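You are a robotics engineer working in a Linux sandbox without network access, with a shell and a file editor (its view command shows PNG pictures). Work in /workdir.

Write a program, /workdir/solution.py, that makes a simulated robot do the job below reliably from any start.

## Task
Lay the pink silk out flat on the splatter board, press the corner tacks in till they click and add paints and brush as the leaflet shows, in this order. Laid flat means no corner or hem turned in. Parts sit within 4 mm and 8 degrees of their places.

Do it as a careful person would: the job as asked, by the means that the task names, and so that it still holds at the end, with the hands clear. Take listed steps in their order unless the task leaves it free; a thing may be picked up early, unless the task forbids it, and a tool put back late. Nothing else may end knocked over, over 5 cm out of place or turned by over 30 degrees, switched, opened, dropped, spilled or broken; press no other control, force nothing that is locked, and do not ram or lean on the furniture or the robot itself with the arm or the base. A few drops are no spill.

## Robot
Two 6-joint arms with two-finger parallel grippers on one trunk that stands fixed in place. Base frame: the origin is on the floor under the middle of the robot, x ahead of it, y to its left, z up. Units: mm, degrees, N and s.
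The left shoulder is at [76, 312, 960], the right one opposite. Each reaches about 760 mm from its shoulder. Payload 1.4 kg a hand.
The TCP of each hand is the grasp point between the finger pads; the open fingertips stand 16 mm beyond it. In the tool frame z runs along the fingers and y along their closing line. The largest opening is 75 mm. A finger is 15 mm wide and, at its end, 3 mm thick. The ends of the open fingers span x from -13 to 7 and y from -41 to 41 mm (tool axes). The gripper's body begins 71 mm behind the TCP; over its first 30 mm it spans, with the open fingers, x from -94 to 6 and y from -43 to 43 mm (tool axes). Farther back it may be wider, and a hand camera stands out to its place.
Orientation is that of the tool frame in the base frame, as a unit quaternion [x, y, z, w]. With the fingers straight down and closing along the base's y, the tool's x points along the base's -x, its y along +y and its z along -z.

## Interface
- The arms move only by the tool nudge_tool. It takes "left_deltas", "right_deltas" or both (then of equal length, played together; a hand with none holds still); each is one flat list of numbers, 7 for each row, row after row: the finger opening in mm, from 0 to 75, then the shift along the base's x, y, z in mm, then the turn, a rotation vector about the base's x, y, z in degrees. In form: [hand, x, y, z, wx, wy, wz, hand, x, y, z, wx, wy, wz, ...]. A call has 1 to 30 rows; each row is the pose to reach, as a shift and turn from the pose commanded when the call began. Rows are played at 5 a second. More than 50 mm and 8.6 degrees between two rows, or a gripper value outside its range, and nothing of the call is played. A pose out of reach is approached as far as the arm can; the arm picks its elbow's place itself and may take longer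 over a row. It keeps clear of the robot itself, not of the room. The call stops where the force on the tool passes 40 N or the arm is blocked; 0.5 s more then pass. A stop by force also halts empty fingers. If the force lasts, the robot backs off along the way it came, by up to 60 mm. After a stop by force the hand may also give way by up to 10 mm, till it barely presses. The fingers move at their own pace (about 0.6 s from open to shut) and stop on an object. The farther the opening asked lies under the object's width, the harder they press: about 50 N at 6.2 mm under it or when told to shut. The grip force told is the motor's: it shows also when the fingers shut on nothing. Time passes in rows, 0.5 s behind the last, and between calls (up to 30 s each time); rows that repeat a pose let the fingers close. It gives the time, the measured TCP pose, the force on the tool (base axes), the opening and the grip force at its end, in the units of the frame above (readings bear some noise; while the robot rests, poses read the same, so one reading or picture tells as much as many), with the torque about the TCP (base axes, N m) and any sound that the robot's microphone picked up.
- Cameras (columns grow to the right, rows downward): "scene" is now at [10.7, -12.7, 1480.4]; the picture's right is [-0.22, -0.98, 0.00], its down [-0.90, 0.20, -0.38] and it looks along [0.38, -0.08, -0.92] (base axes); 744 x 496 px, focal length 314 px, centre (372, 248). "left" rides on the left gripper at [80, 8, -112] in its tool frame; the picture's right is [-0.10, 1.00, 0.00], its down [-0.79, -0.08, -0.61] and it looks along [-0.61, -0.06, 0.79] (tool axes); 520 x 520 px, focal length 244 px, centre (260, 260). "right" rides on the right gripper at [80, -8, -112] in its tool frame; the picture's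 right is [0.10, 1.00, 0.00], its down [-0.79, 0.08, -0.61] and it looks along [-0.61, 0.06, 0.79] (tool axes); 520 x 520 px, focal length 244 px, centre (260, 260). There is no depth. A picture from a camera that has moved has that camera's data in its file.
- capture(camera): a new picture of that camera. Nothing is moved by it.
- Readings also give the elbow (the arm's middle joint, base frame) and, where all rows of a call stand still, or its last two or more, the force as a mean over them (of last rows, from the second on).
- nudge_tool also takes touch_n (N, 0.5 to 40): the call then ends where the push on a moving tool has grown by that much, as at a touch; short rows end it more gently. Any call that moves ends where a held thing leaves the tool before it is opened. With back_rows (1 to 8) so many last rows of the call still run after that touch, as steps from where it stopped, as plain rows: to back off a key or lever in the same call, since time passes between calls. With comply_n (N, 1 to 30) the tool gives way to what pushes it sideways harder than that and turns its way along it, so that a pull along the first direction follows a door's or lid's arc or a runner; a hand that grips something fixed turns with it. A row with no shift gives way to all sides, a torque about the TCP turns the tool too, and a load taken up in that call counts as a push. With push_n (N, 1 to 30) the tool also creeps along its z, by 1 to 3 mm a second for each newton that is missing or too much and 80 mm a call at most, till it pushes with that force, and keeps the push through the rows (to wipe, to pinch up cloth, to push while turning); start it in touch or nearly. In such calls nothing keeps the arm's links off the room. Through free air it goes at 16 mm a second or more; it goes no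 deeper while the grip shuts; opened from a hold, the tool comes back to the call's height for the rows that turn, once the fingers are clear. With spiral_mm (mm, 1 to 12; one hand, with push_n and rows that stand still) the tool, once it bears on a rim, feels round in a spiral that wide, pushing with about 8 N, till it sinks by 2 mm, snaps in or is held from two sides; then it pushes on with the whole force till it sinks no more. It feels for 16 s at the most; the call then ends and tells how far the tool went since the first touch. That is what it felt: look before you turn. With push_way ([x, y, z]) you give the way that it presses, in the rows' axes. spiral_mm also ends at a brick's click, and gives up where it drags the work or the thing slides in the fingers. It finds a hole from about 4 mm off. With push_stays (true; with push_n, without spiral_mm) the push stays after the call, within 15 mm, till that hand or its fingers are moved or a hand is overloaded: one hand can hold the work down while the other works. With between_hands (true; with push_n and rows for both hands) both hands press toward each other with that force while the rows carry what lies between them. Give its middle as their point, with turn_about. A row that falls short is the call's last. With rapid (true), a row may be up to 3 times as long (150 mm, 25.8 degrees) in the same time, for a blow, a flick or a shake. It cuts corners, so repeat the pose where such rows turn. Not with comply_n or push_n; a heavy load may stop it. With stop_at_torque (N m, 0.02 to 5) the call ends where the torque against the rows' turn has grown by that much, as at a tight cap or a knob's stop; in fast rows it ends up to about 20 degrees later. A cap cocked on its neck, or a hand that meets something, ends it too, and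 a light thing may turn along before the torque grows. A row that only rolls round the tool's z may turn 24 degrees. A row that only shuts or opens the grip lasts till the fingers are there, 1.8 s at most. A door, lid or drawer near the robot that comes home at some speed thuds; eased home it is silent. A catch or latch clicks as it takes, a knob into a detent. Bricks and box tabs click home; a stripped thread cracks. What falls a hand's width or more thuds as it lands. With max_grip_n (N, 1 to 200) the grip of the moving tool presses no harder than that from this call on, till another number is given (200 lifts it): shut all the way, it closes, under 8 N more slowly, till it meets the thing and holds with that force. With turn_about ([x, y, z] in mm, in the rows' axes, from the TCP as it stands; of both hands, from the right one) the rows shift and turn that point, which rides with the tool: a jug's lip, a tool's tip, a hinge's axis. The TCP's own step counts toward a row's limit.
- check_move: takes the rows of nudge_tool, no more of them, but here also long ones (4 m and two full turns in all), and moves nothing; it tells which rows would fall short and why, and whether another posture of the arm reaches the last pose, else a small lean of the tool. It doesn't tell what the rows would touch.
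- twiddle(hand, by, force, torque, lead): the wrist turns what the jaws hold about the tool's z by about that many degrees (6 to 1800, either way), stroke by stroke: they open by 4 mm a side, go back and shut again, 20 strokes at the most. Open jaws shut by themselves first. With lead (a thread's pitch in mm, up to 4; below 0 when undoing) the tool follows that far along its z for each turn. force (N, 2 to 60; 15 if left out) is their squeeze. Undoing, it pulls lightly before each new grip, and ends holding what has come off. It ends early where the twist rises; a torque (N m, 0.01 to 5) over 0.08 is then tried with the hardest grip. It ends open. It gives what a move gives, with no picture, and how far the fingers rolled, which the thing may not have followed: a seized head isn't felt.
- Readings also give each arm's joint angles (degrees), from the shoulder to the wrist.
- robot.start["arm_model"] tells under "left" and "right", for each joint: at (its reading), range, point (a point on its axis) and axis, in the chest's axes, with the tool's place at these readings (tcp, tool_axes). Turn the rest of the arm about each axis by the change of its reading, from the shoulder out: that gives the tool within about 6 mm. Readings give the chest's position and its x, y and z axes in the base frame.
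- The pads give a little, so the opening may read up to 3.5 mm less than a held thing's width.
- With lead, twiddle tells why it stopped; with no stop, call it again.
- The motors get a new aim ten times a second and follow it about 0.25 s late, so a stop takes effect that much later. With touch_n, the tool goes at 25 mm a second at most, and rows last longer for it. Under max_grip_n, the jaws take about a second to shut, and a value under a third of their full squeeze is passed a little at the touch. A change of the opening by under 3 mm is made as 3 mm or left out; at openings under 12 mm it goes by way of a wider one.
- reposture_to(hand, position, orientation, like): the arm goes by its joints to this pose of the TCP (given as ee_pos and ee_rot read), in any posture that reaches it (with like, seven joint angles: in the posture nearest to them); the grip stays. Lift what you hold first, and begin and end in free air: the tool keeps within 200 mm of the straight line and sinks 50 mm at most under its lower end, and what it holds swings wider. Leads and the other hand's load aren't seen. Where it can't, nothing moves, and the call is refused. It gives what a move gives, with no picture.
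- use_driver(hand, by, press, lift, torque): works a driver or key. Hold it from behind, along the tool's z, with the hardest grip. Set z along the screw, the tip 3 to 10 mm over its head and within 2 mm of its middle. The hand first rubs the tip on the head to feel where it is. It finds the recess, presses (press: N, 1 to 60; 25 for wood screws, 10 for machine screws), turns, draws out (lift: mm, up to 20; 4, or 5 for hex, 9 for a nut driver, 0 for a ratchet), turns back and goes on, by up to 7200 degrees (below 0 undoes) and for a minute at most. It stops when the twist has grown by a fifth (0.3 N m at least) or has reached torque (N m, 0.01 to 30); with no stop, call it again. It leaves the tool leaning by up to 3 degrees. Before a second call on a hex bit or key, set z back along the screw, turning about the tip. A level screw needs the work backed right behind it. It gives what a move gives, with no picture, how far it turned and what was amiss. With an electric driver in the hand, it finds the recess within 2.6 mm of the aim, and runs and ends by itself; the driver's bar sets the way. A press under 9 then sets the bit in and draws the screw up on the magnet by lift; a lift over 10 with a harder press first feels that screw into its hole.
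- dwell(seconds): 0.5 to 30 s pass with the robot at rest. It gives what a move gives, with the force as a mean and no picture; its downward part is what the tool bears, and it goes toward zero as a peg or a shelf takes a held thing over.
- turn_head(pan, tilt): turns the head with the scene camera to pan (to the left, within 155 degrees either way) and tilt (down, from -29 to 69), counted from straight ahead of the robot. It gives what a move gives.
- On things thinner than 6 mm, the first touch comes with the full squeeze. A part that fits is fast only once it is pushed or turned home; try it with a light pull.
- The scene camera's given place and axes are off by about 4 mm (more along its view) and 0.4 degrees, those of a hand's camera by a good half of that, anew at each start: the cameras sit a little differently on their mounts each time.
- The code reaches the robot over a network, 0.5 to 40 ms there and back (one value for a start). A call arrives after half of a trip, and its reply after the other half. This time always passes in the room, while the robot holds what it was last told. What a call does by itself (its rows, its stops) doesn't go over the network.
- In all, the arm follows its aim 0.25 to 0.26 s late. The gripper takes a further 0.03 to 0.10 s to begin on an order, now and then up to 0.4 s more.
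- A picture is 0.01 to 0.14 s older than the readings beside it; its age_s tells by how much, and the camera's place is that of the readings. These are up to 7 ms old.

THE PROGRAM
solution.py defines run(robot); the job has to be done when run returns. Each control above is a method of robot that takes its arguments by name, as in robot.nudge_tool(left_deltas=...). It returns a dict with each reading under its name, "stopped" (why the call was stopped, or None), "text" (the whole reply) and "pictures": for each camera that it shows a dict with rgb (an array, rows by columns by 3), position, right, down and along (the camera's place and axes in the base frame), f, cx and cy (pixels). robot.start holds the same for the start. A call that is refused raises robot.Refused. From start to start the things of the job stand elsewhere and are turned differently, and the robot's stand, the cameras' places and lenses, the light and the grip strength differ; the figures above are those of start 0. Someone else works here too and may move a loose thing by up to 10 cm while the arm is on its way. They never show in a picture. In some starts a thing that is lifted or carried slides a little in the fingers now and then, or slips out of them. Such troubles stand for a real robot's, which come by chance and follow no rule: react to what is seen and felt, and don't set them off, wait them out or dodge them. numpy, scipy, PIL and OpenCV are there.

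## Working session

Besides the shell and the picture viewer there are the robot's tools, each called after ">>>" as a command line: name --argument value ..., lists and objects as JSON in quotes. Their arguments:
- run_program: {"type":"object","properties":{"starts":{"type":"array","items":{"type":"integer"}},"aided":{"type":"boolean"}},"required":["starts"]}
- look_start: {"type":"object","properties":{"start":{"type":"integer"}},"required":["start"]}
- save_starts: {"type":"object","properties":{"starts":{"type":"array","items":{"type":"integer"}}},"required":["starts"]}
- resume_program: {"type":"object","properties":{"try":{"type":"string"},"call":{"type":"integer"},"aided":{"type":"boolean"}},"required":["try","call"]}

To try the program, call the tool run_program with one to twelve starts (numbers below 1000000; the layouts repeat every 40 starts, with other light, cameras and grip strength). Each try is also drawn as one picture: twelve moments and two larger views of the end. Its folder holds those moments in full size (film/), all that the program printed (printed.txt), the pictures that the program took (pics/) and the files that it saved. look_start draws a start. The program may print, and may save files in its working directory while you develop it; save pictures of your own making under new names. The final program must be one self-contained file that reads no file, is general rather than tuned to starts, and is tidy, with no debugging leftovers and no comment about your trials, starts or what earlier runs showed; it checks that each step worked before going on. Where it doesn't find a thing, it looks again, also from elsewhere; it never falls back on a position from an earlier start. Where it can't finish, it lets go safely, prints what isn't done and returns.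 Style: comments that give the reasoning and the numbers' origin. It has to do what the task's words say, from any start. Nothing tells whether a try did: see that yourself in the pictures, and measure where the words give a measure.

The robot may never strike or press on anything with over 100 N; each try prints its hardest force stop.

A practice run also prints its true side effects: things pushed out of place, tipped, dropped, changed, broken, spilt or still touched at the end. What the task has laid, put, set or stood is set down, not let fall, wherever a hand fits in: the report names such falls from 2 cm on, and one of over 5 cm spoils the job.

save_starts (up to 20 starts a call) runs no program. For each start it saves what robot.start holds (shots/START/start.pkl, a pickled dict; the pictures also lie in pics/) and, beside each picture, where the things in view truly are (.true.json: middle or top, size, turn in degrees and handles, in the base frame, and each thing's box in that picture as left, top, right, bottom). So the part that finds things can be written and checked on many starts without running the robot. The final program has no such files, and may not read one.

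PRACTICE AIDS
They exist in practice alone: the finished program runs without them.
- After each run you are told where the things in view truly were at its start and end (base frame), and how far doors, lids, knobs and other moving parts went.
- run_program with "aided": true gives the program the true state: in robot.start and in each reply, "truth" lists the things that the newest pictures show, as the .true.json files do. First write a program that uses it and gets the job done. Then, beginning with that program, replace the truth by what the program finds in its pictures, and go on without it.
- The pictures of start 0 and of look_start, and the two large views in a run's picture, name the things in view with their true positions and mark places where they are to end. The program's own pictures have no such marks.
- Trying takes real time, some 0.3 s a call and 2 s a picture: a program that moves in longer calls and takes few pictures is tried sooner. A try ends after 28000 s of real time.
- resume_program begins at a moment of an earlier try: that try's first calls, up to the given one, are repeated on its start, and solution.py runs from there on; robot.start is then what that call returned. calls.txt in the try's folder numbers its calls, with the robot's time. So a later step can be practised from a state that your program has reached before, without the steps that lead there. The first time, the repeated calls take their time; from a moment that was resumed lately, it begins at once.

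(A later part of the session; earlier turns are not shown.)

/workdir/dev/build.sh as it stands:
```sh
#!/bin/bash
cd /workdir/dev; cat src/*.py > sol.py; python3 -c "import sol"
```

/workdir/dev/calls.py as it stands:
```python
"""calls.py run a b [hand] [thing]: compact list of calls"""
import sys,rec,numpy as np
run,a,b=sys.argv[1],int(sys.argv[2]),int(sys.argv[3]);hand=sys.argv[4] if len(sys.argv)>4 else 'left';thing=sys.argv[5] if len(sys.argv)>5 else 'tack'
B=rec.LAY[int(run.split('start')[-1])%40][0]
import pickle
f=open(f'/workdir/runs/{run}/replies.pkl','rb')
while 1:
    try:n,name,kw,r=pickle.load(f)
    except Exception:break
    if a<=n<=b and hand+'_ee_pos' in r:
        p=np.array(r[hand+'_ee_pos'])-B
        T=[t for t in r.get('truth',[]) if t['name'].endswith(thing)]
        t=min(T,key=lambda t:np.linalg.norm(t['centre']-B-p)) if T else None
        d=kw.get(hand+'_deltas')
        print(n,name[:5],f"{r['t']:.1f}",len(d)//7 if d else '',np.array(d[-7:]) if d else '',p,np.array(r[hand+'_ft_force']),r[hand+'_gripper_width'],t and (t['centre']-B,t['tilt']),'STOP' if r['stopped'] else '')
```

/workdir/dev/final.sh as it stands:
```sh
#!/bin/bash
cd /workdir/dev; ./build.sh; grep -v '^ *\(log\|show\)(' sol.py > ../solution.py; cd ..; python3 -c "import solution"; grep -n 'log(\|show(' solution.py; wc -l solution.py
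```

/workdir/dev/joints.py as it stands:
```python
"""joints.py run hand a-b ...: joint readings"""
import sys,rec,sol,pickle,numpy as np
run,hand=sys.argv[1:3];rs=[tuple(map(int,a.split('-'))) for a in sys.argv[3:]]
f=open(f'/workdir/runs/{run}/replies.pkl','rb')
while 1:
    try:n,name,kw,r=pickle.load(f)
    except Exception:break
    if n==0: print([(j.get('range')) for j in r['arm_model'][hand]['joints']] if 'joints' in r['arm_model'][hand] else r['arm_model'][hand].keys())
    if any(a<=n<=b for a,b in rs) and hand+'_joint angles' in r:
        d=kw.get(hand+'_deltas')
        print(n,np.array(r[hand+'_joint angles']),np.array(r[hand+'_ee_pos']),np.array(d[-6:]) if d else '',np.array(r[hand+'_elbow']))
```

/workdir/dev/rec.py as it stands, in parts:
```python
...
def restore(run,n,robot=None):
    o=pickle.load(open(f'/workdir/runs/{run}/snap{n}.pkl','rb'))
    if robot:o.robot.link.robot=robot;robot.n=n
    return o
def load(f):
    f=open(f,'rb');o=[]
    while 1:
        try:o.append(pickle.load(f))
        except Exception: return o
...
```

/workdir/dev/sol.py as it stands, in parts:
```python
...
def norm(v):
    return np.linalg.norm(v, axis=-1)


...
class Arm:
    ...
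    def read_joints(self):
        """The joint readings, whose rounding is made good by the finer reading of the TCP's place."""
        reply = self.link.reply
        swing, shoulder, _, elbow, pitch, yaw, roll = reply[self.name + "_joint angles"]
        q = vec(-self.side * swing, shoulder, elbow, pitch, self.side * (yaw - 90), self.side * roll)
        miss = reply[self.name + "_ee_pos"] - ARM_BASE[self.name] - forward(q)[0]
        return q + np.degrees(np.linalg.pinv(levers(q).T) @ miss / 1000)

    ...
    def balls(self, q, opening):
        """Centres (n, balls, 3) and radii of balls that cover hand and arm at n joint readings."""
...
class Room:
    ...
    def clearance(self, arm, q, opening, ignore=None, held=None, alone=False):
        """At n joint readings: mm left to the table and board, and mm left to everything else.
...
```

>>> run_program --starts '[1,3,6,11,15,24,66,2,49,487]' --aided true

```text
start 1: the program ran to its end; ended at 794 s after 599 calls; force stops 0; side effects: none; picture: runs/048_start1/film.png
truly, at the start (base frame, mm): pink silk middle [413.0, -391.0, 757.0], its own corners [[439.0, -329.0, 740.0], [452.0, -459.0, 740.0], [343.0, -491.0, 740.0], [347.0, -278.0, 742.0]], 43% lying open; splatter board top [450.0, -90.0, 760.0], turned -90.0 degrees; red paint pot middle [544.0, 197.0, 760.0], turned -78.0 degrees; blue paint pot middle [614.0, 269.0, 760.0], turned -70.0 degrees; black paint pot middle [479.0, 217.0, 760.0], turned -177.0 degrees; yellow paint pot middle [549.0, 267.0, 760.0], turned -92.0 degrees; white splatter brush middle [426.0, 385.0, 754.0], turned -94.0 degrees; silk tack middle [621.0, 368.0, 759.0], turned -79.0 degrees; silk tack middle [451.0, 283.0, 759.0], turned 42.0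 degrees; silk tack middle [288.0, 192.0, 764.0], turned 179.0 degrees; silk tack middle [289.0, 370.0, 759.0], turned -43.0 degrees; brush rest middle [420.0, 386.0, 747.0], turned -94.0 degrees; tack block middle [331.0, 252.0, 749.0], turned -87.0 degrees
truly, at the end (base frame, mm): pink silk middle [451.0, -91.0, 761.0], its own corners [[574.0, 34.0, 760.0], [574.0, -214.0, 760.0], [327.0, -214.0, 760.0], [329.0, 34.0, 760.0]], 100% lying open; splatter board top [450.0, -90.0, 760.0], turned -90.0 degrees; red paint pot middle [505.0, 108.0, 769.0], turned -31.0 degrees; blue paint pot middle [446.0, 109.0, 769.0], turned -70.0 degrees; black paint pot middle [388.0, 108.0, 769.0], turned 164.0 degrees; yellow paint pot middle [331.0, 108.0, 769.0], turned -82.0 degrees; white splatter brush middle [568.0, 107.0, 841.0], turned -125.0 degrees; silk tack middle [319.0, -185.0, 768.0], turned -163.0 degrees; silk tack middle [581.0, 5.0, 768.0], turned 20.0 degrees; silk tack middle [581.0, -185.0, 768.0], turned 124.0 degrees; silk tack middle [319.0, 5.0, 768.0], turned -163.0 degrees; brush rest middle [420.0, 383.0, 747.0], turned -95.0 degrees; tack block middle [331.0, 252.0, 749.0], turned -88.0 degrees

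start 3: the program ran to its end; ended at 1019 s after 712 calls; force stops 0; side effects: none; picture: runs/048_start3/film.png
truly, at the start (base frame, mm): pink silk middle [463.0, -341.0, 757.0], its own corners [[489.0, -279.0, 740.0], [502.0, -409.0, 740.0], [393.0, -441.0, 740.0], [397.0, -228.0, 742.0]], 43% lying open; splatter board top [500.0, -40.0, 760.0], turned -90.0 degrees; red paint pot middle [424.0, 469.0, 760.0], turned -141.0 degrees; blue paint pot middle [670.0, 321.0, 760.0], turned -173.0 degrees; black paint pot middle [632.0, 267.0, 760.0], turned 178.0 degrees; yellow paint pot middle [562.0, 277.0, 760.0], turned 43.0 degrees; white splatter brush middle [567.0, 410.0, 754.0], turned -73.0 degrees; silk tack middle [335.0, 411.0, 759.0], turned -41.0 degrees; silk tack middle [298.0, 291.0, 759.0], turned -117.0 degrees; silk tack middle [536.0, 213.0, 757.0], turned -102.0 degrees; silk tack middle [494.0, 288.0, 759.0], turned -62.0 degrees; tack block middle [390.0, 305.0, 749.0], turned -90.0 degrees; brush rest middle [561.0, 409.0, 747.0], turned -73.0 degrees
truly, at the end (base frame, mm): pink silk middle [501.0, -40.0, 760.0], its own corners [[623.0, 86.0, 760.0], [625.0, -162.0, 760.0], [378.0, -164.0, 760.0], [375.0, 84.0, 761.0]], 100% lying open; splatter board top [500.0, -40.0, 760.0], turned -90.0 degrees; red paint pot middle [555.0, 158.0, 769.0], turned -165.0 degrees; blue paint pot middle [496.0, 158.0, 769.0], turned 147.0 degrees; black paint pot middle [439.0, 158.0, 769.0], turned -172.0 degrees; yellow paint pot middle [381.0, 158.0, 769.0], turned 47.0 degrees; white splatter brush middle [618.0, 158.0, 841.0], turned -138.0 degrees; silk tack middle [631.0, 55.0, 768.0], turned -130.0 degrees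; silk tack middle [631.0, -135.0, 768.0], turned -156.0 degrees; silk tack middle [369.0, 55.0, 768.0], turned 153.0 degrees; silk tack middle [369.0, -135.0, 768.0], turned -122.0 degrees; tack block middle [390.0, 305.0, 749.0], turned -90.0 degrees

start 6: the program ran to its end; ended at 859 s after 644 calls; force stops 0; side effects: none; picture: runs/048_start6/film.png
truly, at the start (base frame, mm): pink silk middle [413.0, -341.0, 757.0], its own corners [[439.0, -279.0, 740.0], [452.0, -409.0, 740.0], [343.0, -441.0, 740.0], [347.0, -228.0, 742.0]], 43% lying open; splatter board top [450.0, -40.0, 760.0], turned -90.0 degrees; red paint pot middle [374.0, 471.0, 760.0], turned 71.0 degrees; blue paint pot middle [449.0, 272.0, 760.0], turned -88.0 degrees; black paint pot middle [526.0, 339.0, 760.0], turned 11.0 degrees; yellow paint pot middle [655.0, 251.0, 760.0], turned 16.0 degrees; white splatter brush middle [518.0, 433.0, 754.0], turned -68.0 degrees; silk tack middle [460.0, 353.0, 759.0], turned -63.0 degrees; silk tack middle [561.0, 250.0, 759.0], turned -8.0 degrees; silk tack middle [272.0, 197.0, 759.0], turned 168.0 degrees; silk tack middle [462.0, 223.0, 756.0], turned 79.0 degrees; tack block middle [340.0, 305.0, 749.0], turned -90.0 degrees; brush rest middle [512.0, 431.0, 747.0], turned -68.0 degrees
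truly, at the end (base frame, mm): pink silk middle [452.0, -40.0, 760.0], its own corners [[575.0, 85.0, 760.0], [575.0, -164.0, 760.0], [327.0, -162.0, 760.0], [327.0, 85.0, 761.0]], 100% lying open; splatter board top [450.0, -40.0, 760.0], turned -90.0 degrees; red paint pot middle [505.0, 158.0, 769.0], turned 41.0 degrees; blue paint pot middle [446.0, 158.0, 769.0], turned -88.0 degrees; black paint pot middle [389.0, 158.0, 769.0], turned 31.0 degrees; yellow paint pot middle [330.0, 158.0, 769.0], turned -4.0 degrees; white splatter brush middle [568.0, 158.0, 841.0], turned -144.0 degrees; silk tack middle [581.0, 55.0, 768.0], turned -83.0 degrees; silk tack middle [319.0, -135.0, 768.0], turned -73.0 degrees; silk tack middle [581.0, -135.0, 768.0], turned 85.0 degrees; silk tack middle [319.0, 55.0, 768.0], turned 87.0 degrees; tack block middle [340.0, 305.0, 749.0], turned -90.0 degrees; brush rest middle [512.0, 430.0, 747.0], turned -68.0 degrees

start 11: the program ran to its end; ended at 888 s after 633 calls; force stops 0; side effects: none; picture: runs/048_start11/film.png
truly, at the start (base frame, mm): pink silk middle [463.0, -441.0, 757.0], its own corners [[489.0, -379.0, 740.0], [502.0, -509.0, 740.0], [393.0, -541.0, 740.0], [397.0, -328.0, 742.0]], 43% lying open; splatter board top [500.0, -140.0, 760.0], turned -90.0 degrees; red paint pot middle [555.0, 199.0, 760.0], turned -8.0 degrees; blue paint pot middle [659.0, 291.0, 760.0], turned 5.0 degrees; black paint pot middle [376.0, 351.0, 760.0], turned 104.0 degrees; yellow paint pot middle [622.0, 145.0, 760.0], turned 136.0 degrees; white splatter brush middle [509.0, 299.0, 754.0], turned -94.0 degrees; silk tack middle [322.0, 169.0, 756.0], turned 16.0 degrees; silk tack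 middle [313.0, 324.0, 759.0], turned 151.0 degrees; silk tack middle [325.0, 87.0, 759.0], turned 77.0 degrees; silk tack middle [435.0, 127.0, 759.0], turned 83.0 degrees; tack block middle [390.0, 205.0, 749.0], turned -90.0 degrees; brush rest middle [503.0, 300.0, 747.0], turned -94.0 degrees
truly, at the end (base frame, mm): pink silk middle [499.0, -140.0, 761.0], its own corners [[622.0, -15.0, 760.0], [622.0, -263.0, 760.0], [374.0, -265.0, 760.0], [376.0, -17.0, 762.0]], 100% lying open; splatter board top [500.0, -140.0, 760.0], turned -90.0 degrees; red paint pot middle [555.0, 59.0, 769.0], turned 23.0 degrees; blue paint pot middle [497.0, 58.0, 769.0], turned 9.0 degrees; black paint pot middle [439.0, 58.0, 769.0], turned 124.0 degrees; yellow paint pot middle [381.0, 58.0, 769.0], turned -178.0 degrees; white splatter brush middle [618.0, 58.0, 841.0], turned -130.0 degrees; silk tack middle [369.0, -45.0, 768.0], turned -69.0 degrees; silk tack middle [631.0, -235.0, 768.0], turned 96.0 degrees; silk tack middle [369.0, -235.0, 768.0], turned 87.0 degrees; silk tack middle [631.0, -45.0, 768.0], turned 18.0 degrees; tack block middle [390.0, 205.0, 749.0], turned -90.0 degrees; brush rest middle [503.0, 298.0, 747.0], turned -95.0 degrees

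start 15: the program ran to its end; ended at 877 s after 637 calls; force stops 0; side effects: none; picture: runs/048_start15/film.png
truly, at the start (base frame, mm): pink silk middle [363.0, -341.0, 757.0], its own corners [[389.0, -279.0, 740.0], [402.0, -408.0, 740.0], [293.0, -440.0, 740.0], [297.0, -228.0, 742.0]], 43% lying open; splatter board top [400.0, -40.0, 760.0], turned -90.0 degrees; red paint pot middle [594.0, 222.0, 760.0], turned -30.0 degrees; blue paint pot middle [424.0, 232.0, 760.0], turned -173.0 degrees; black paint pot middle [234.0, 433.0, 760.0], turned -77.0 degrees; yellow paint pot middle [590.0, 455.0, 760.0], turned -126.0 degrees; white splatter brush middle [454.0, 428.0, 754.0], turned -105.0 degrees; silk tack middle [383.0, 301.0, 756.0], turned -59.0 degrees; silk tack middle [548.0, 307.0, 759.0], turned 13.0 degrees; silk tack middle [332.0, 423.0, 759.0], turned -76.0 degrees; silk tack middle [490.0, 220.0, 756.0], turned -77.0 degrees; tack block middle [312.0, 318.0, 749.0], turned -87.0 degrees; brush rest middle [448.0, 430.0, 747.0], turned -105.0 degrees
truly, at the end (base frame, mm): pink silk middle [400.0, -40.0, 760.0], its own corners [[523.0, 84.0, 760.0], [524.0, -164.0, 760.0], [275.0, -163.0, 760.0], [278.0, 84.0, 761.0]], 100% lying open; splatter board top [400.0, -40.0, 760.0], turned -90.0 degrees; red paint pot middle [454.0, 158.0, 769.0], turned -50.0 degrees; blue paint pot middle [397.0, 159.0, 769.0], turned -109.0 degrees; black paint pot middle [339.0, 158.0, 769.0], turned -53.0 degrees; yellow paint pot middle [280.0, 158.0, 769.0], turned 89.0 degrees; white splatter brush middle [518.0, 158.0, 841.0], turned -140.0 degrees; silk tack middle [531.0, 55.0, 768.0], turned -82.0 degrees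; silk tack middle [531.0, -135.0, 768.0], turned -7.0 degrees; silk tack middle [269.0, -135.0, 768.0], turned 164.0 degrees; silk tack middle [269.0, 55.0, 768.0], turned -154.0 degrees; tack block middle [312.0, 318.0, 749.0], turned -87.0 degrees; brush rest middle [448.0, 429.0, 747.0], turned -106.0 degrees

start 24: the program ran to its end; ended at 803 s after 596 calls; force stops 0; side effects: none; picture: runs/048_start24/film.png
truly, at the start (base frame, mm): pink silk middle [413.0, -391.0, 757.0], its own corners [[439.0, -329.0, 740.0], [452.0, -459.0, 740.0], [343.0, -491.0, 740.0], [347.0, -278.0, 742.0]], 43% lying open; splatter board top [450.0, -90.0, 760.0], turned -90.0 degrees; red paint pot middle [490.0, 308.0, 760.0], turned -86.0 degrees; blue paint pot middle [512.0, 169.0, 760.0], turned -143.0 degrees; black paint pot middle [564.0, 418.0, 760.0], turned -119.0 degrees; yellow paint pot middle [626.0, 197.0, 760.0], turned -176.0 degrees; white splatter brush middle [437.0, 383.0, 754.0], turned -92.0 degrees; silk tack middle [309.0, 367.0, 759.0], turned -38.0 degrees; silk tack middle [438.0, 174.0, 759.0], turned 96.0 degrees; silk tack middle [321.0, 173.0, 759.0], turned -16.0 degrees; silk tack middle [266.0, 294.0, 756.0], turned 10.0 degrees; brush rest middle [431.0, 384.0, 747.0], turned -92.0 degrees; tack block middle [340.0, 255.0, 749.0], turned -90.0 degrees
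truly, at the end (base frame, mm): pink silk middle [449.0, -91.0, 760.0], its own corners [[573.0, 34.0, 760.0], [573.0, -214.0, 760.0], [326.0, -215.0, 760.0], [327.0, 34.0, 761.0]], 100% lying open; splatter board top [450.0, -90.0, 760.0], turned -90.0 degrees; red paint pot middle [505.0, 108.0, 769.0], turned -94.0 degrees; blue paint pot middle [446.0, 108.0, 769.0], turned -59.0 degrees; black paint pot middle [389.0, 108.0, 769.0], turned -145.0 degrees; yellow paint pot middle [330.0, 108.0, 769.0], turned 179.0 degrees; white splatter brush middle [569.0, 108.0, 841.0], turned -125.0 degrees; silk tack middle [319.0, -185.0, 768.0], turned -152.0 degrees; silk tack middle [581.0, -185.0, 768.0], turned 51.0 degrees; silk tack middle [581.0, 5.0, 768.0], turned -75.0 degrees; silk tack middle [319.0, 5.0, 768.0], turned 52.0 degrees; brush rest middle [431.0, 384.0, 747.0], turned -92.0 degrees; tack block middle [340.0, 255.0, 749.0], turned -90.0 degrees

start 66: the program ran to its end; ended at 897 s after 658 calls; force stops 0; side effects: none; picture: runs/048_start66/film.png
truly, at the start (base frame, mm): pink silk middle [313.0, -341.0, 757.0], its own corners [[339.0, -279.0, 740.0], [352.0, -408.0, 740.0], [243.0, -440.0, 740.0], [247.0, -228.0, 742.0]], 43% lying open; splatter board top [350.0, -40.0, 760.0], turned -90.0 degrees; red paint pot middle [189.0, 439.0, 760.0], turned 29.0 degrees; blue paint pot middle [319.0, 478.0, 760.0], turned -10.0 degrees; black paint pot middle [431.0, 237.0, 760.0], turned -10.0 degrees; yellow paint pot middle [396.0, 334.0, 760.0], turned -78.0 degrees; white splatter brush middle [355.0, 411.0, 754.0], turned -105.0 degrees; silk tack middle [364.0, 269.0, 759.0], turned 125.0 degrees;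 silk tack middle [549.0, 394.0, 759.0], turned 90.0 degrees; silk tack middle [207.0, 269.0, 764.0], turned 91.0 degrees; silk tack middle [502.0, 275.0, 759.0], turned 114.0 degrees; brush rest middle [350.0, 414.0, 747.0], turned -105.0 degrees; tack block middle [234.0, 298.0, 749.0], turned -89.0 degrees; splatter board leaflet middle [676.0, 86.0, 873.0], turned -101.0 degrees
truly, at the end (base frame, mm): pink silk middle [351.0, -40.0, 760.0], its own corners [[475.0, 84.0, 760.0], [474.0, -165.0, 760.0], [227.0, -163.0, 760.0], [229.0, 85.0, 761.0]], 100% lying open; splatter board top [350.0, -40.0, 760.0], turned -90.0 degrees; red paint pot middle [404.0, 158.0, 769.0], turned -130.0 degrees; blue paint pot middle [346.0, 159.0, 769.0], turned -85.0 degrees; black paint pot middle [288.0, 159.0, 769.0], turned 2.0 degrees; yellow paint pot middle [230.0, 158.0, 769.0], turned -163.0 degrees; white splatter brush middle [469.0, 158.0, 841.0], turned -134.0 degrees; silk tack middle [481.0, 55.0, 768.0], turned 114.0 degrees; silk tack middle [481.0, -135.0, 768.0], turned 50.0 degrees; silk tack middle [219.0, 55.0, 768.0], turned 67.0 degrees; silk tack middle [219.0, -135.0, 768.0], turned 48.0 degrees; brush rest middle [350.0, 413.0, 747.0], turned -105.0 degrees; tack block middle [234.0, 298.0, 749.0], turned -89.0 degrees

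start 2: the program ran to its end; ended at 753 s after 547 calls; force stops 0; side effects: none; picture: runs/048_start2/film.png
truly, at the start (base frame, mm): pink silk middle [363.0, -291.0, 757.0], its own corners [[389.0, -229.0, 740.0], [402.0, -359.0, 740.0], [293.0, -391.0, 740.0], [297.0, -178.0, 742.0]], 43% lying open; splatter board top [400.0, 10.0, 760.0], turned -90.0 degrees; red paint pot middle [411.0, 333.0, 760.0], turned -120.0 degrees; blue paint pot middle [641.0, 296.0, 760.0], turned -111.0 degrees; black paint pot middle [390.0, 406.0, 760.0], turned -69.0 degrees; yellow paint pot middle [543.0, 326.0, 760.0], turned 109.0 degrees; white splatter brush middle [499.0, 483.0, 754.0], turned -96.0 degrees; silk tack middle [400.0, 263.0, 757.0], turned 143.0 degrees; silk tack middle [301.0, 270.0, 759.0], turned -179.0 degrees; silk tack middle [232.0, 375.0, 764.0], turned -30.0 degrees; silk tack middle [320.0, 472.0, 759.0], turned 61.0 degrees; tack block middle [290.0, 355.0, 749.0], turned -90.0 degrees; brush rest middle [494.0, 484.0, 747.0], turned -96.0 degrees
truly, at the end (base frame, mm): pink silk middle [401.0, 9.0, 761.0], its own corners [[524.0, 134.0, 760.0], [524.0, -113.0, 760.0], [277.0, -114.0, 763.0], [280.0, 134.0, 761.0]], 100% lying open; splatter board top [400.0, 10.0, 760.0], turned -90.0 degrees; red paint pot middle [455.0, 208.0, 769.0], turned -75.0 degrees; blue paint pot middle [396.0, 208.0, 769.0], turned -112.0 degrees; black paint pot middle [338.0, 208.0, 769.0], turned -80.0 degrees; yellow paint pot middle [280.0, 208.0, 769.0], turned 109.0 degrees; white splatter brush middle [518.0, 207.0, 841.0], turned -152.0 degrees; silk tack middle [531.0, 105.0, 768.0], turned 45.0 degrees; silk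 tack middle [269.0, -85.0, 768.0], turned -149.0 degrees; silk tack middle [269.0, 105.0, 768.0], turned -94.0 degrees; silk tack middle [531.0, -85.0, 768.0], turned -54.0 degrees; tack block middle [291.0, 355.0, 749.0], turned -90.0 degrees; brush rest middle [493.0, 481.0, 747.0], turned -97.0 degrees

start 49: the program ran to its end; ended at 1296 s after 855 calls; force stops 0; side effects: none; picture: runs/048_start49/film.png
truly, at the start (base frame, mm): pink silk middle [363.0, -341.0, 757.0], its own corners [[389.0, -279.0, 740.0], [402.0, -408.0, 740.0], [293.0, -440.0, 740.0], [297.0, -228.0, 742.0]], 43% lying open; splatter board top [400.0, -40.0, 760.0], turned -90.0 degrees; red paint pot middle [474.0, 332.0, 760.0], turned 143.0 degrees; blue paint pot middle [549.0, 405.0, 760.0], turned -168.0 degrees; black paint pot middle [408.0, 356.0, 760.0], turned -23.0 degrees; yellow paint pot middle [240.0, 436.0, 760.0], turned -78.0 degrees; white splatter brush middle [376.0, 425.0, 754.0], turned -106.0 degrees; silk tack middle [275.0, 215.0, 757.0], turned -6.0 degrees; silk tack middle [226.0, 336.0, 756.0], turned 62.0 degrees; silk tack middle [556.0, 253.0, 759.0], turned 94.0 degrees; silk tack middle [414.0, 222.0, 759.0], turned 118.0 degrees; tack block middle [296.0, 312.0, 749.0], turned -91.0 degrees; brush rest middle [370.0, 428.0, 747.0], turned -106.0 degrees
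truly, at the end (base frame, mm): pink silk middle [401.0, -39.0, 760.0], its own corners [[525.0, 85.0, 760.0], [524.0, -164.0, 760.0], [276.0, -162.0, 760.0], [279.0, 86.0, 760.0]], 100% lying open; splatter board top [400.0, -40.0, 760.0], turned -90.0 degrees; red paint pot middle [455.0, 158.0, 769.0], turned 168.0 degrees; blue paint pot middle [396.0, 158.0, 769.0], turned -158.0 degrees; black paint pot middle [339.0, 158.0, 769.0], turned -83.0 degrees; yellow paint pot middle [281.0, 159.0, 769.0], turned -53.0 degrees; white splatter brush middle [518.0, 158.0, 841.0], turned -141.0 degrees; silk tack middle [269.0, -135.0, 768.0], turned 24.0 degrees; silk tack middle [531.0, 55.0, 768.0], turned -6.0 degrees; silk tack middle [269.0, 55.0, 768.0], turned 119.0 degrees; silk tack middle [531.0, -135.0, 768.0], turned 69.0 degrees; brush rest middle [370.0, 427.0, 747.0], turned -106.0 degrees; tack block middle [296.0, 312.0, 749.0], turned -91.0 degrees

start 487: the program ran to its end; ended at 1182 s after 830 calls; force stops 0; side effects: none; picture: runs/048_start487/film.png
truly, at the start (base frame, mm): pink silk middle [413.0, -491.0, 757.0], its own corners [[439.0, -429.0, 740.0], [452.0, -559.0, 740.0], [343.0, -591.0, 740.0], [347.0, -378.0, 742.0]], 43% lying open; splatter board top [450.0, -190.0, 760.0], turned -90.0 degrees; red paint pot middle [521.0, 207.0, 760.0], turned -79.0 degrees; blue paint pot middle [492.0, 114.0, 760.0], turned 16.0 degrees; black paint pot middle [270.0, 56.0, 760.0], turned -13.0 degrees; yellow paint pot middle [615.0, 83.0, 760.0], turned 11.0 degrees; white splatter brush middle [422.0, 305.0, 754.0], turned -101.0 degrees; silk tack middle [355.0, 233.0, 756.0], turned -30.0 degrees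; silk tack middle [304.0, 296.0, 759.0], turned -80.0 degrees; silk tack middle [417.0, 92.0, 759.0], turned -153.0 degrees; silk tack middle [731.0, 152.0, 759.0], turned 58.0 degrees; brush rest middle [416.0, 307.0, 747.0], turned -101.0 degrees; tack block middle [340.0, 155.0, 749.0], turned -90.0 degrees
truly, at the end (base frame, mm): pink silk middle [449.0, -191.0, 761.0], its own corners [[573.0, -67.0, 760.0], [573.0, -313.0, 760.0], [326.0, -315.0, 760.0], [327.0, -67.0, 761.0]], 100% lying open; splatter board top [450.0, -190.0, 760.0], turned -90.0 degrees; red paint pot middle [504.0, 8.0, 769.0], turned -59.0 degrees; blue paint pot middle [446.0, 8.0, 769.0], turned 50.0 degrees; black paint pot middle [389.0, 8.0, 769.0], turned 52.0 degrees; yellow paint pot middle [331.0, 8.0, 769.0], turned 17.0 degrees; white splatter brush middle [568.0, 8.0, 841.0], turned -125.0 degrees; silk tack middle [581.0, -95.0, 768.0], turned -144.0 degrees; silk tack middle [319.0, -95.0, 768.0], turned 175.0 degrees; silk tack middle [581.0, -285.0, 768.0], turned -164.0 degrees; silk tack middle [319.0, -285.0, 768.0], turned 25.0 degrees; brush rest middle [416.0, 306.0, 747.0], turned -101.0 degrees; tack block middle [340.0, 155.0, 749.0], turned -90.0 degrees
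```

```bash
cd /workdir && dev/final.sh && for f in runs/048*/out.txt; do echo "== $f"; grep -E 'TROUBLE|set down|stopped|Stopped|set up|Error|pressed.*False' $f | cut -c1-150; done
```

```text
2166 solution.py
== runs/048_start1/out.txt
The splatter board is set up.
== runs/048_start11/out.txt
The splatter board is set up.
== runs/048_start15/out.txt
The splatter board is set up.
== runs/048_start2/out.txt
The splatter board is set up.
== runs/048_start24/out.txt
The splatter board is set up.
== runs/048_start3/out.txt
[309 484s] TROUBLE the right arm was stopped on its way
[635 898s] set down [2.8 0.2 0.7] [-2.5  0.6  1.8] <brush [ 27.  336.2 -13.2] tilt 90@60 q0.00 err [-0.   1.2  0.8] t90>
The splatter board is set up.
== runs/048_start487/out.txt
  [227] stopped in row 21 (right hand): the arm was blocked; the commanded pose is now the measured one stopped in row 21 (right hand): the arm was bl
  [232] stopped in row 1 (right hand): the arm was blocked; the commanded pose is now the measured one stopped in row 1 (right hand): the arm was bloc
[232 394s] TROUBLE the right arm was stopped
  [233] stopped in row 2 (right hand): the arm was blocked; the commanded pose is now the measured one stopped in row 2 (right hand): the arm was bloc
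  [234] stopped in row 1 (right hand): the arm was blocked; the commanded pose is now the measured one stopped in row 1 (right hand): the arm was bloc
  [235] stopped in row 2 (right hand): the arm was blocked; the commanded pose is now the measured one stopped in row 2 (right hand): the arm was bloc
  [236] stopped in row 3 (right hand): the arm was blocked; the commanded pose is now the measured one stopped in row 3 (right hand): the arm was bloc
[326 554s] pressed 8 [-0.3 -0.1  5.7] False <tack [130.7 -94.3   3.1] tilt 0@10 q0.00 err [-0.3  0.7 -5.9] t2>
[330 558s] TROUBLE the tack is not home in its seat
The splatter board is set up.
== runs/048_start49/out.txt
  [227] stopped in row 3 (left hand): the held thing left the tool; the commanded pose is now the measured one stopped in row 3 (left hand): the held 
[227 377s] TROUBLE the left arm was stopped
[324 530s] TROUBLE the left hand has no room to handle the tack
[368 601s] TROUBLE the left hand has no room to handle the tack
[427 717s] set down [ 0.1 -0.  -0.4] [-0.9 -0.8  1.5] <tack [ 12.  299.9  -4.4] tilt 35@180 q0.00 err [ 0.  -0.1 -0.4] t36>
[521 845s] set down [-1.1  1.3  1.5] [-9.5 13.1  7.9] <tack [ 10.8 301.3   0.3] tilt 55@-120 q0.00 err [ 1.8 -4.7  1.3] t55>
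[527 853s] TROUBLE nudge_tool was refused: row 1 steps farther than a row can; nothing moved
The splatter board is set up.
== runs/048_start6/out.txt
[567 747s] set down [ 0.4  0.6 -1.6] [-0.6 -0.3  4.5] <brush [-119.6  456.7  -15.5] tilt 90@0 q0.00 err [ 1.4  0.7 -1.5] t90>
The splatter board is set up.
== runs/048_start66/out.txt
The splatter board is set up.
```

```bash
cd /workdir/dev && ./o 048_start49 190 | grep -v 'seat\|pot\|brush\|silk' | sed -n '/^\[21[0-9] /,/^\[62/p' | grep -v 'before pick' | cut -c1-170 | head -60; python3 calls.py 048_start49 516 529 right tack;  python3 joints.py 048_start49 right 518-528
```

```text
[210 360s] examined 2 <tack [156.7 292.4 -0.8] tilt 1@149 q0.97 err [0.7 -0.6 0.2] t0> [0.7 -0.3 -1.6]
[210 360s] plan 2.73 left 10.0 [-131. -95. 9.] [0. 0. 1.]
[225 374s] gripped 15.5 [-1.3 0.5 -2.6] <tack [156.5 293.1 -0.3] tilt 1@168 q0.95 err [0.5 0.1 -0.3] t1>
 [227] stopped in row 3 (left hand): the held thing left the tool; the commanded pose is now the measured one stopped in row 3 (left hand): the held thing left the tool; 
[227 377s] TROUBLE the left arm was stopped
[258 428s] found <tack [-173.6 375.9 -4.1] tilt 34@-179 q0.89 err [0.4 -0.1 -0.1] t35>
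[258 428s] found <tack [-124.6 254.5 -3.5] tilt 38@90 q0.91 err [0.4 -0.5 -0.5] t38>
[258 428s] found <tack [133.8 298.8 -4.1] tilt 114@168 q0.75 err [-0.2 -0.2 -0.1] t114>
[264 463s] examined 2 <tack [-124.5 254.5 -3.8] tilt 38@91 q0.91 err [0.5 -0.5 -0.8] t38> [0.1 -0. -0.2]
[264 463s] plan 6.0 left 5.0 [-131. -95. 9.] [0. 0. 1.]
[277 478s] gripped 15.5 [-1. -0. -0.5] <tack [-124.2 256.2 -2.8] tilt 39@89 q0.91 err [1.8 1.2 0.2] t40>
[285 490s] held <tack [-132.3 -97.2 61.3] tilt 1@170 q0.93 err [-0.3 -0.2 0.3] t1> 15.8 2
[288 492s] held <tack [-131.3 -95.6 33.3] tilt 0@-88 q0.89 err [-0.3 0.4 0.3] t0> 15.8 2
[297 500s] down [0. -0.2 -0.1] [2. -2. 5.] <tack [-131. -95.2 8.9] tilt 0@152 q0.00 err [0. -0.2 -0.1] t1>
 [300] None heard: snap
[300 503s] pressed 15 [0. -0.5 15.4] True <tack [-131.6 -94.5 4.8] tilt 0@-109 q0.00 err [-0.6 0.5 -3.2] t1>
[311 530s] examined 2 <tack [-174.2 375.9 -4.5] tilt 34@-179 q0.94 err [-0.2 -0.1 -0.5] t35> [-0.7 0. -0.4]
[311 530s] plan 7.7 left -35.0 [131. 95. 9.] [0. 0. 1.]
[324 530s] TROUBLE the left hand has no room to handle the tack
[349 572s] found <tack [-173.8 376.1 -3.4] tilt 35@180 q0.92 err [0.2 0.1 0.6] t35>
[349 572s] found <tack [134. 298.8 -4.9] tilt 114@168 q0.78 err [-0. -0.2 -0.9] t114>
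[355 601s] examined 2 <tack [-174.3 376. -4.5] tilt 34@-180 q0.94 err [-0.3 0. -0.5] t35> [-0.5 -0.1 -1.2]
[355 601s] plan 15.67 left -35.0 [131. 95. 9.] [0. 0. 1.]
[368 601s] TROUBLE the left hand has no room to handle the tack
[393 642s] found <tack [-173.5 376.1 -4. ] tilt 35@-179 q0.92 err [0.5 0.1 -0. ] t35>
[393 642s] found <tack [133.6 298.9 -4.8] tilt 114@169 q0.73 err [-0.4 -0.1 -0.8] t114>
[399 678s] examined 2 <tack [-174.1 376.2 -3.6] tilt 34@-179 q0.94 err [-0.1 0.2 0.4] t35> [-0.6 0.1 0.5]
[399 678s] plan 18.86 left -55.0 [12. 300. -4.] [-0.6 0. 0.8]
[410 699s] gripped 15.5 [2.7 0.9 0.5] <tack [-173.5 376.4 -3.4] tilt 35@-180 q0.92 err [0.5 -0.6 0.6] t35>
[419 711s] held <tack [13.9 300.1 47.6] tilt 35@-180 q0.95 err [-0.1 0.1 -0.4] t36> 15.5 2
[422 712s] held <tack [7.7 300.2 8.2] tilt 34@179 q1.00 err [-0.3 0.2 0.2] t35> 15.5 2
[427 717s] set down [0.1 -0. -0.4] [-0.9 -0.8 1.5] <tack [12. 299.9 -4.4] tilt 35@180 q0.00 err [0. -0.1 -0.4] t36>
[437 735s] examined 2 <tack [12.2 299.9 -3.4] tilt 35@177 q0.86 err [0.2 -0.1 0.6] t35> [0.2 -0.1 0.6]
[437 735s] plan 4.3 right 45.0 [131. 95. 9.] [0. 0. 1.]
[451 757s] gripped 15.8 [1. 0.3 1. ] <tack [12.2 298.4 -3.2] tilt 35@179 q0.00 err [-0.8 -1.6 -0.2] t34>
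[459 769s] held <tack [134. 96.5 67.3] tilt 2@-3 q0.87 err [0. -0.5 -0.7] t1> 15.8 2
[462 770s] held <tack [133. 93. 32.8] tilt 0@-99 q0.80 err [-0. -0. -1.2] t2> 15.8 2
[475 782s] down [-0.8 -0.2 -0.8] [-0.4 -0.3 2. ] <tack [130.1 94.8 8.2] tilt 0@39 q0.00 err [-0.9 -0.2 -0.8] t2>
 [478] None heard: snap
[478 785s] pressed 15 [-4.9 -3.5 18.3] True <tack [127.3 93.2 1.7] tilt 1@35 q0.00 err [-3.7 -1.8 -6.3] t1>
[489 804s] examined 2 <tack [133.8 299.2 -4.9] tilt 113@169 q0.85 err [-0.2 0.2 -0.9] t114> [0.1 0.3 -0. ]
[489 804s] plan 25.31 left -65.0 [12. 300. -1.2] [-0.4 -0.7 0.6]
[503 822s] gripped 36.3 [1.2 -0.2 0.7] <tack [132.9 298.5 -3.9] tilt 113@168 q0.73 err [-1.1 0.5 -0.9] t115>
[512 837s] held <tack [11.9 300.9 47.5] tilt 56@-121 q0.59 err [3.9 -26.1 2.5] t59> 36.3 2
[515 839s] held <tack [-7.4 314.3 16.8] tilt 54@-124 q0.62 err [1.6 -3.7 1.8] t54> 36.3 2
[521 845s] set down [-1.1 1.3 1.5] [-9.5 13.1 7.9] <tack [10.8 301.3 0.3] tilt 55@-120 q0.00 err [1.8 -4.7 1.3] t55>
[527 853s] TROUBLE nudge_tool was refused: row 1 steps farther than a row can; nothing moved
[558 907s] found <tack [17.5 313.7 -3.9] tilt 33@-111 q0.90 err [0.5 -0.3 0.1] t35>
[564 928s] examined 2 <tack [17.1 313.3 -3.2] tilt 34@-109 q0.92 err [0.1 -0.7 0.8] t35> [-0.4 -0.5 0.7]
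[564 928s] plan 3.12 left 5.0 [-131. 95. 9.] [0. 0. 1.]
[579 944s] gripped 15.5 [-0.5 0.5 -0.3] <tack [17.1 313.1 -3.3] tilt 35@-112 q0.90 err [0.1 -0.9 -0.3] t36>
[587 955s] held <tack [-132.3 95.5 60.8] tilt 2@-145 q0.98 err [-0.3 0.5 -0.2] t2> 15.5 2
[590 957s] held <tack [-131.6 93.7 31.2] tilt 0@-156 q0.91 err [0.4 -0.3 -0.8] t1> 15.5 2
[601 967s] down [-0.1 -0.3 -0.9] [-0.6 0.5 4.4] <tack [-131.1 94.6 8.1] tilt 0@125 q0.00 err [-0.1 -0.4 -0.9] t0>
 [604] None heard: snap
[604 970s] pressed 15 [-1.1 0.7 16.9] True <tack [-131.1 95.2 5.5] tilt 0@168 q0.00 err [-0.1 0.2 -2.5] t0>
[615 988s] plan 3.47 left 10.0 [55. 198. 9.5] [0. 0. 1.]
[659 1037s] plan 3.45 left 15.0 [-3. 198. 9.5] [0. 0. 1.]
[706 1097s] plan 4.1 left 10.0 [-61. 198. 9.5] [0. 0. 1.]
[746 1143s] plan 4.66 left 0.0 [-119. 198. 9.5] [0. 0. 1.]
516 nudge 841.0   [ 14.2 205.1  88.5] [ 5.3 -9.7 -1. ] 73.8 (array([  2., 309.,   2.]), 55) 
517 nudge 841.7   [ 18.  200.3  87.3] [  3.4 -12.4   2.6] 73.8 (array([  6., 307.,  -1.]), 55) 
518 nudge 842.4   [ 18.3 199.9  87.2] [  6.2 -10.5   1. ] 73.5 (array([  6., 307.,  -1.]), 55) 
519 nudge 843.2   [ 19.1 199.2  87.4] [  5.5 -12.3   1.1] 73.5 (array([  7., 307.,  -1.]), 55) 
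520 nudge 843.9   [ 20.5 198.   87.3] [  6.5 -12.6  -0.1] 73.5 (array([  9., 306.,  -1.]), 56) 
521 nudge 845.1   [ 21.5 197.7  87.6] [  7.1 -11.5   1. ] 73.5 (array([  9., 306.,  -1.]), 55) 
522 nudge 846.1   [ 21.9 197.3  87.5] [  7.2 -12.1   1. ] 73.5 (array([ 10., 306.,  -1.]), 56) 
523 nudge 847.0   [ 22.8 195.7  87.1] [  7.7 -11.4  -1.4] 73.5 (array([ 17., 314.,  -4.]), 35) 
524 nudge 848.3   [ 28.3 200.8  92.6] [  7.3 -12.1   2.2] 73.5 (array([ 17., 314.,  -4.]), 35) 
525 nudge 849.5   [ 36.8 207.3 106.4] [  6.8 -13.2   5. ] 73.5 (array([ 17., 314.,  -4.]), 35) 
526 nudge 853.4 17 [  75.    83.8 -521.1   64.9  -11.3   24.8  -55.6] [  58.  -264.7  164.9] [3.3 0.4 0.5] 74.7 (array([131., -95.,   8.]), 0) 
528 nudge 854.4   [  57.7 -264.8  164.7] [ 1.  -0.2  0.3] 74.7 (array([131., -95.,   8.]), 0) 
529 nudge 855.3   [  57.6 -264.8  164.7] [ 1.4  0.1 -1. ] 74.7 (array([131., -95.,   8.]), 0) 
dict_keys(['at', 'range', 'point', 'axis', 'slides', 'tcp', 'tool_axes'])
518 [54.1 44.9  0.  83.8  3.4 97.3  0.4] [418.3 159.9 847.2]  [ 181.  -133.  1146.8]
519 [54.  44.9  0.  83.8  3.4 97.3  0.4] [419.1 159.2 847.4]  [ 181.  -133.  1146.8]
520 [53.9 44.9  0.  83.8  3.4 97.5  0.4] [420.5 158.  847.3]  [ 181.9 -132.8 1146.9]
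521 [53.8 45.   0.  83.8  3.4 97.7  0.5] [421.5 157.7 847.6]  [ 181.9 -132.8 1146.9]
522 [53.8 45.   0.  83.8  3.4 97.8  0.5] [421.9 157.3 847.5]  [ 181.9 -132.8 1146.9]
523 [53.7 45.   0.  83.8  3.4 98.1  0.5] [422.8 155.7 847.1]  [ 181.9 -132.8 1146.9]
524 [53.6 45.   0.  83.8  1.3 98.2  0.8] [428.3 160.8 852.6]  [ 181.9 -134.  1147. ]
525 [53.3 44.5  0.  83.6 -1.3 98.2  1.6] [436.8 167.3 866.4]  [ 182.9 -136.2 1148. ]
526 [ -2.3  13.5   0.  103.6  35.6  85.8  -1. ] [ 458.  -304.7  924.9] [  83.8 -521.1   64.9  -11.3   24.8  -55.6] [ 142.1 -303.1 1217. ]
528 [ -2.3  13.5   0.  103.7  35.6  85.9  -1. ] [ 457.7 -304.8  924.7]  [ 142.1 -303.1 1217. ]
```

```bash
cd /workdir/dev && ./o 048_start487 190 | sed -n '/^\[22[0-9] /,/^\[33[0-9]/p' | grep -v 'found\|silk' | cut -c1-170 | head -40; python3 joints.py 048_start487 right 226-237; python3 joints.py 048_start487 right 322-329; ./o 048_start3 190 | grep -B5 'TROUBLE'
```

```text
[223 375s] examined 2 <tack [-146.2 485.3 -0.8] tilt 1@-94 q0.87 err [-0.2 -0.7 0.2] t0> [0.4 0.4 -1.7]
[223 375s] plan 3.41 right 45.0 [131. -95. 9.] [0. 0. 1.]
 [227] stopped in row 21 (right hand): the arm was blocked; the commanded pose is now the measured one stopped in row 21 (right hand): the arm was blocked; the commanded 
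[230 392s] before pick <tack [-146. 487.1 0.3] tilt 2@-104 q0.93 err [-0. 1.1 1.3] t0> [0.2 2.1 1.1]
 [232] stopped in row 1 (right hand): the arm was blocked; the commanded pose is now the measured one stopped in row 1 (right hand): the arm was blocked; the commanded po
[232 394s] TROUBLE the right arm was stopped
 [233] stopped in row 2 (right hand): the arm was blocked; the commanded pose is now the measured one stopped in row 2 (right hand): the arm was blocked; the commanded po
 [234] stopped in row 1 (right hand): the arm was blocked; the commanded pose is now the measured one stopped in row 1 (right hand): the arm was blocked; the commanded po
 [235] stopped in row 2 (right hand): the arm was blocked; the commanded pose is now the measured one stopped in row 2 (right hand): the arm was blocked; the commanded po
 [236] stopped in row 3 (right hand): the arm was blocked; the commanded pose is now the measured one stopped in row 3 (right hand): the arm was blocked; the commanded po
[263 453s] seated <tack [131. -95. 9.] tilt 0@0 q0.00 err [164. -377. 10.] t0>
[263 453s] seated <tack [131. -95. 9.] tilt 0@0 q0.00 err [164. -377. 10.] t0>
[263 453s] seat checked tack 2 False
[269 484s] examined 2 <tack [-33.4 282.2 -0.5] tilt 0@-142 q0.95 err [-0.4 0.2 0.5] t0> [0. 0.1 -1.1]
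[269 484s] plan 3.39 right 20.0 [131. -95. 9.] [0. 0. 1.]
[277 501s] before pick <tack [-32.9 282.5 -0.6] tilt 0@172 q1.00 err [0.1 0.5 0.4] t0> [0.6 0.2 -0.1]
[279 502s] before pick <tack [-33.4 282.5 -0.4] tilt 0@177 q0.96 err [-0.4 0.5 0.6] t0> [-0.5 0. 0.2]
[285 507s] gripped 15.4 [-0.3 0.2 -0.2] <tack [-33.4 282.5 -0.4] tilt 0@177 q0.94 err [-0.4 0.5 -0.4] t0>
[294 522s] held <tack [130.6 -95.7 61.8] tilt 0@-102 q0.87 err [0.6 -0.7 -1.2] t0> 15.4 2
[297 523s] held <tack [132.4 -96.9 33.9] tilt 1@-114 q0.85 err [1.4 -0.9 -1.1] t1> 15.4 2
[307 532s] stir 0.0 6.76 <tack [129. -95.5 15.7] tilt 0@40 q0.00 err [1. -0.5 -3.3] t2>
[309 538s] stir 0.0 5.51 <tack [129. -94.9 14.5] tilt 0@25 q0.00 err [1. 0.1 -4.5] t2>
[314 544s] held <tack [127. -95.3 25.6] tilt 2@40 q0.81 err [1. -0.3 -1.4] t2> 15.4 2
[325 553s] down [0.5 0.2 -3. ] [-0.2 0.3 3.7] <tack [131.5 -94.8 6. ] tilt 0@10 q0.00 err [0.5 0.2 -3. ] t2>
 [326] None right hand out of reach, approached as far as the arm can: row 3 (row 3: the arm would meet the other arm; short by 13.0 mm and 2.0 degrees)
[326 554s] pressed 8 [-0.3 -0.1 5.7] False <tack [130.7 -94.3 3.1] tilt 0@10 q0.00 err [-0.3 0.7 -5.9] t2>
[330 558s] TROUBLE the tack is not home in its seat
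dict_keys(['at', 'range', 'point', 'axis', 'slides', 'tcp', 'tool_axes'])
226 [ 9.8 29.6  0.  79.3 39.5 89.7  0.9] [ 542.4 -214.9  938.8] [344.5 286.9 -56.5 -10.2 -26.4  63.4] [ 208.  -274.1 1188.9]
227 [71.1 56.7  0.  59.   6.9 88.9 -0.2] [272.8 331.1 885.7] [-274.9  545.9  -63.2   17.3  -20.    61.2] [ 138.   -72.2 1105. ]
228 [70.9 57.8  0.  58.6  6.7 88.8 -0.5] [275.6 330.9 877.1] [  3.7   0.2 -15.5  -1.3   0.1   0.3] [ 140.1  -70.3 1100.9]
229 [70.7 58.6  0.  57.6  7.6 88.8 -0.6] [277.1 330.5 872.4] [ 3.7 -1.4 -2.4 -0.5 -0.3 -0.4] [ 140.9  -67.9 1096.9]
231 [71.  60.2  0.  62.   1.  89.4 -0.8] [276.1 329.3 843.5] [ -0.1  -3.  -32.2   0.4  -0.4  -0.2] [ 141.   -65.1 1091.1]
232 [71.1 60.1  0.  61.3  1.1 89.1 -0.6] [274.4 332.7 848.6] [-4.7 10.9 28.6  3.  -0.1  0.9] [ 141.2  -64.8 1092.1]
233 [71.1 60.   0.  61.1  1.3 89.1 -0.5] [274.6 332.8 850.2] [-1.1  3.9 12.   1.2 -0.1  0.2] [ 141.2  -64.8 1092.1]
234 [71.  60.   0.  61.1  1.4 89.  -0.5] [275.  332.6 850.4] [0. 0. 0. 0. 0. 0.] [ 141.2  -64.8 1092.1]
235 [71.  60.   0.  61.1  1.6 88.8 -0.5] [274.4 332.4 850. ] [-1.1  3.8 11.8  1.2 -0.1  0.2] [ 141.2  -64.8 1092.1]
236 [71.  59.   0.  60.2  3.7 88.6 -0.5] [273.8 332.3 861.7] [-0.4  2.5 27.   1.1 -0.1  0.1] [ 140.1  -66.9 1096. ]
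237 [ 6.5 28.3  0.  82.1 39.4 89.2 -0.4] [ 534.8 -243.9  932.9] [ 261.8 -579.5   76.5  -17.9   22.   -64.5] [ 204.1 -284.1 1192. ]
dict_keys(['at', 'range', 'point', 'axis', 'slides', 'tcp', 'tool_axes'])
322 [ 2.8 43.8  0.  81.8 24.  91.5 -0.4] [ 580.3 -279.5  827.4] [-3.4  2.4 -1.3  0.6  0.8 -0.1] [ 263.1 -290.2 1151. ]
323 [ 2.8 43.8  0.  81.7 23.3 91.7 -0.7] [ 583.1 -279.7  828.6] [ 6.6 -0.9  4.2 -0.5 -1.4  0. ] [ 261.8 -290.  1151.1]
324 [ 2.8 44.8  0.  82.5 21.9 91.7 -0.6] [ 581.8 -279.9  817.5] [-11.4  -0.2 -24.   -0.    2.7  -0.2] [ 266.2 -290.  1147. ]
325 [ 2.9 45.8  0.  82.8 20.6 91.7 -0.6] [ 583.  -279.1  809.4] [-0.1  0.  -5.3  0.   0.  -0. ] [ 269.1 -289.7 1144. ]
326 [ 2.9 46.2  0.  82.6 20.7 91.8 -0.6] [ 582.7 -278.6  806.7] [-23.9  -0.7 -31.8  -0.2   6.    0.2] [ 270.1 -289.1 1142.9]
327 [ 3.  46.   0.  82.5 20.7 92.  -0.5] [ 583.5 -278.5  809.2] [17.   1.5 18.8 -0.  -4.2 -0.1] [ 269.9 -289.  1144.1]
328 [ 3.  46.5  0.  82.9 20.7 92.  -0.5] [ 580.3 -278.9  802.3] [0. 0. 0. 0. 0. 0.] [ 271.  -289.1 1142. ]
329 [ 3.1 44.1  0.  81.4 24.6 92.1 -0.6] [ 579.2 -278.3  825.9] [ 5.5  0.6 43.  -0.  -1.9 -0.1] [ 263.1 -289.  1150. ]
 [301] None heard: snap
[301 473s] pressed 15 [-0.1 0.7 17.4] True <tack [-131.7 -93.4 4.3] tilt 0@-21 q0.00 err [-0.7 1.6 -3.7] t1>
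[307 477s] seated <tack [-130.9 -95. 7.5] tilt 0@108 q0.89 err [0.1 0. -0.5] t0>
 [308] None right hand out of reach, approached as far as the arm can: row 7 (row 7: the arm would meet the other arm; short by 10.0 mm and 2.0 degrees)
 [309] None right hand out of reach, approached as far as the arm can: row 1 (row 1: the arm would meet the other arm; short by 12.0 mm and 3.0 degrees)
[309 484s] TROUBLE the right arm was stopped on its way
```

```bash
cd /workdir/dev && python3 joints.py 048_start49 right 508-513; python3 joints.py 048_start49 left 508-514; grep -n '^  \[5[01]' ../runs/048_start49/out.txt | cut -c1-200; python3 - <<'EOF'
import rec,sol,glob
from sol import *
import os
n=[int(f.split('snap')[1][:-4]) for f in glob.glob('/workdir/runs/048_start49/snap*.pkl')][0]
o=rec.restore('048_start49',n);rb=o.robot;room=o.room
rep={r[0]:r for r in rec.load('/workdir/runs/048_start49/replies.pkl') if 505<r[0]<530}
for n in sorted(rep):print(n,rep[n][1],list(rep[n][2].keys()),end=' | ')
rb.link.reply=rep[509][3];rb.left.q=rb.left.read_joints()
rb.link.reply=rep[510][3];rb.right.q=rb.right.read_joints()
print(rb.left.q,rb.right.q)
print(room.clearance(rb.right,rb.right.q[None],75))
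(a,),ra=rb.left.balls(rb.left.q[None],36);(b,),rb_=rb.right.balls(rb.right.q[None],75)
D=norm(a[:,None]-b[None])-ra[:,None]-rb_[None];i,j=np.unravel_index(D.argmin(),D.shape);print(D.min(),i,j,len(a),a[i],b[j])
print(a[-11:].round(),b[-11:].round())
EOF
python3 pic.py a 048_start49 2 1 511 512
```

```text
dict_keys(['at', 'range', 'point', 'axis', 'slides', 'tcp', 'tool_axes'])
508 [ 3.6 23.   0.  91.5 35.7 89.5  0.6] [ 511.1 -269.9  925.1] [314.3 231.6 -74.2 -11.  -23.7  57.1] [ 183.1 -292.1 1203. ]
509 [54.7 43.5  0.  83.7 -0.4 94.1  1.7] [414.9 182.2 871.6] [-141.6  486.1  -62.2   12.9  -20.5   53.8] [ 177.  -135.1 1150.9]
513 [55.  44.7  0.  83.7  1.6 94.1  1.2] [407.6 177.4 854.4]  [ 178.  -131.1 1148.1]
dict_keys(['at', 'range', 'point', 'axis', 'slides', 'tcp', 'tool_axes'])
508 [-3.6 40.9  0.  90.8 56.9 83.7 56.1] [418.7 268.2 812.1]  [ 253.   312.2 1159. ]
509 [-5.4 40.9  0.  90.8 57.1 86.5 50.2] [413.8 289.7 810.3]  [ 251.9  318.  1158.9]
513 [-5.4 45.5  0.  92.8 54.7 84.4 50.1] [399.  281.7 778.6] [ -3.8  -0.8 -40.6  -0.7   1.4   0.5] [ 267.2  319.  1145. ]
506 check_move ['left_deltas'] | 507 nudge_tool ['left_deltas'] | 508 nudge_tool ['right_deltas'] | 509 nudge_tool ['right_deltas'] | 510 capture ['camera'] | 511 capture ['camera'] | 512 capture ['camera'] | 513 nudge_tool ['left_deltas'] | 514 capture ['camera'] | 515 capture ['camera'] | 516 nudge_tool ['left_deltas'] | 517 nudge_tool ['left_deltas'] | 518 nudge_tool ['left_deltas'] | 519 nudge_tool ['left_deltas'] | 520 nudge_tool ['left_deltas'] | 521 nudge_tool ['left_deltas'] | 522 nudge_tool ['left_deltas'] | 523 nudge_tool ['left_deltas'] | 524 nudge_tool ['left_deltas'] | 525 nudge_tool ['left_deltas'] | 526 nudge_tool ['right_deltas'] | 528 nudge_tool ['left_deltas'] | 529 nudge_tool ['left_deltas']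 | Traceback (most recent call last):
  File "<stdin>", line 9, in <module>
  File "/workdir/dev/sol.py", line 1012, in read_joints
    swing, shoulder, _, elbow, pitch, yaw, roll = reply[self.name + "_joint angles"]
                                                  ~~~~~^^^^^^^^^^^^^^^^^^^^^^^^^^^^^
KeyError: 'right_joint angles'
```

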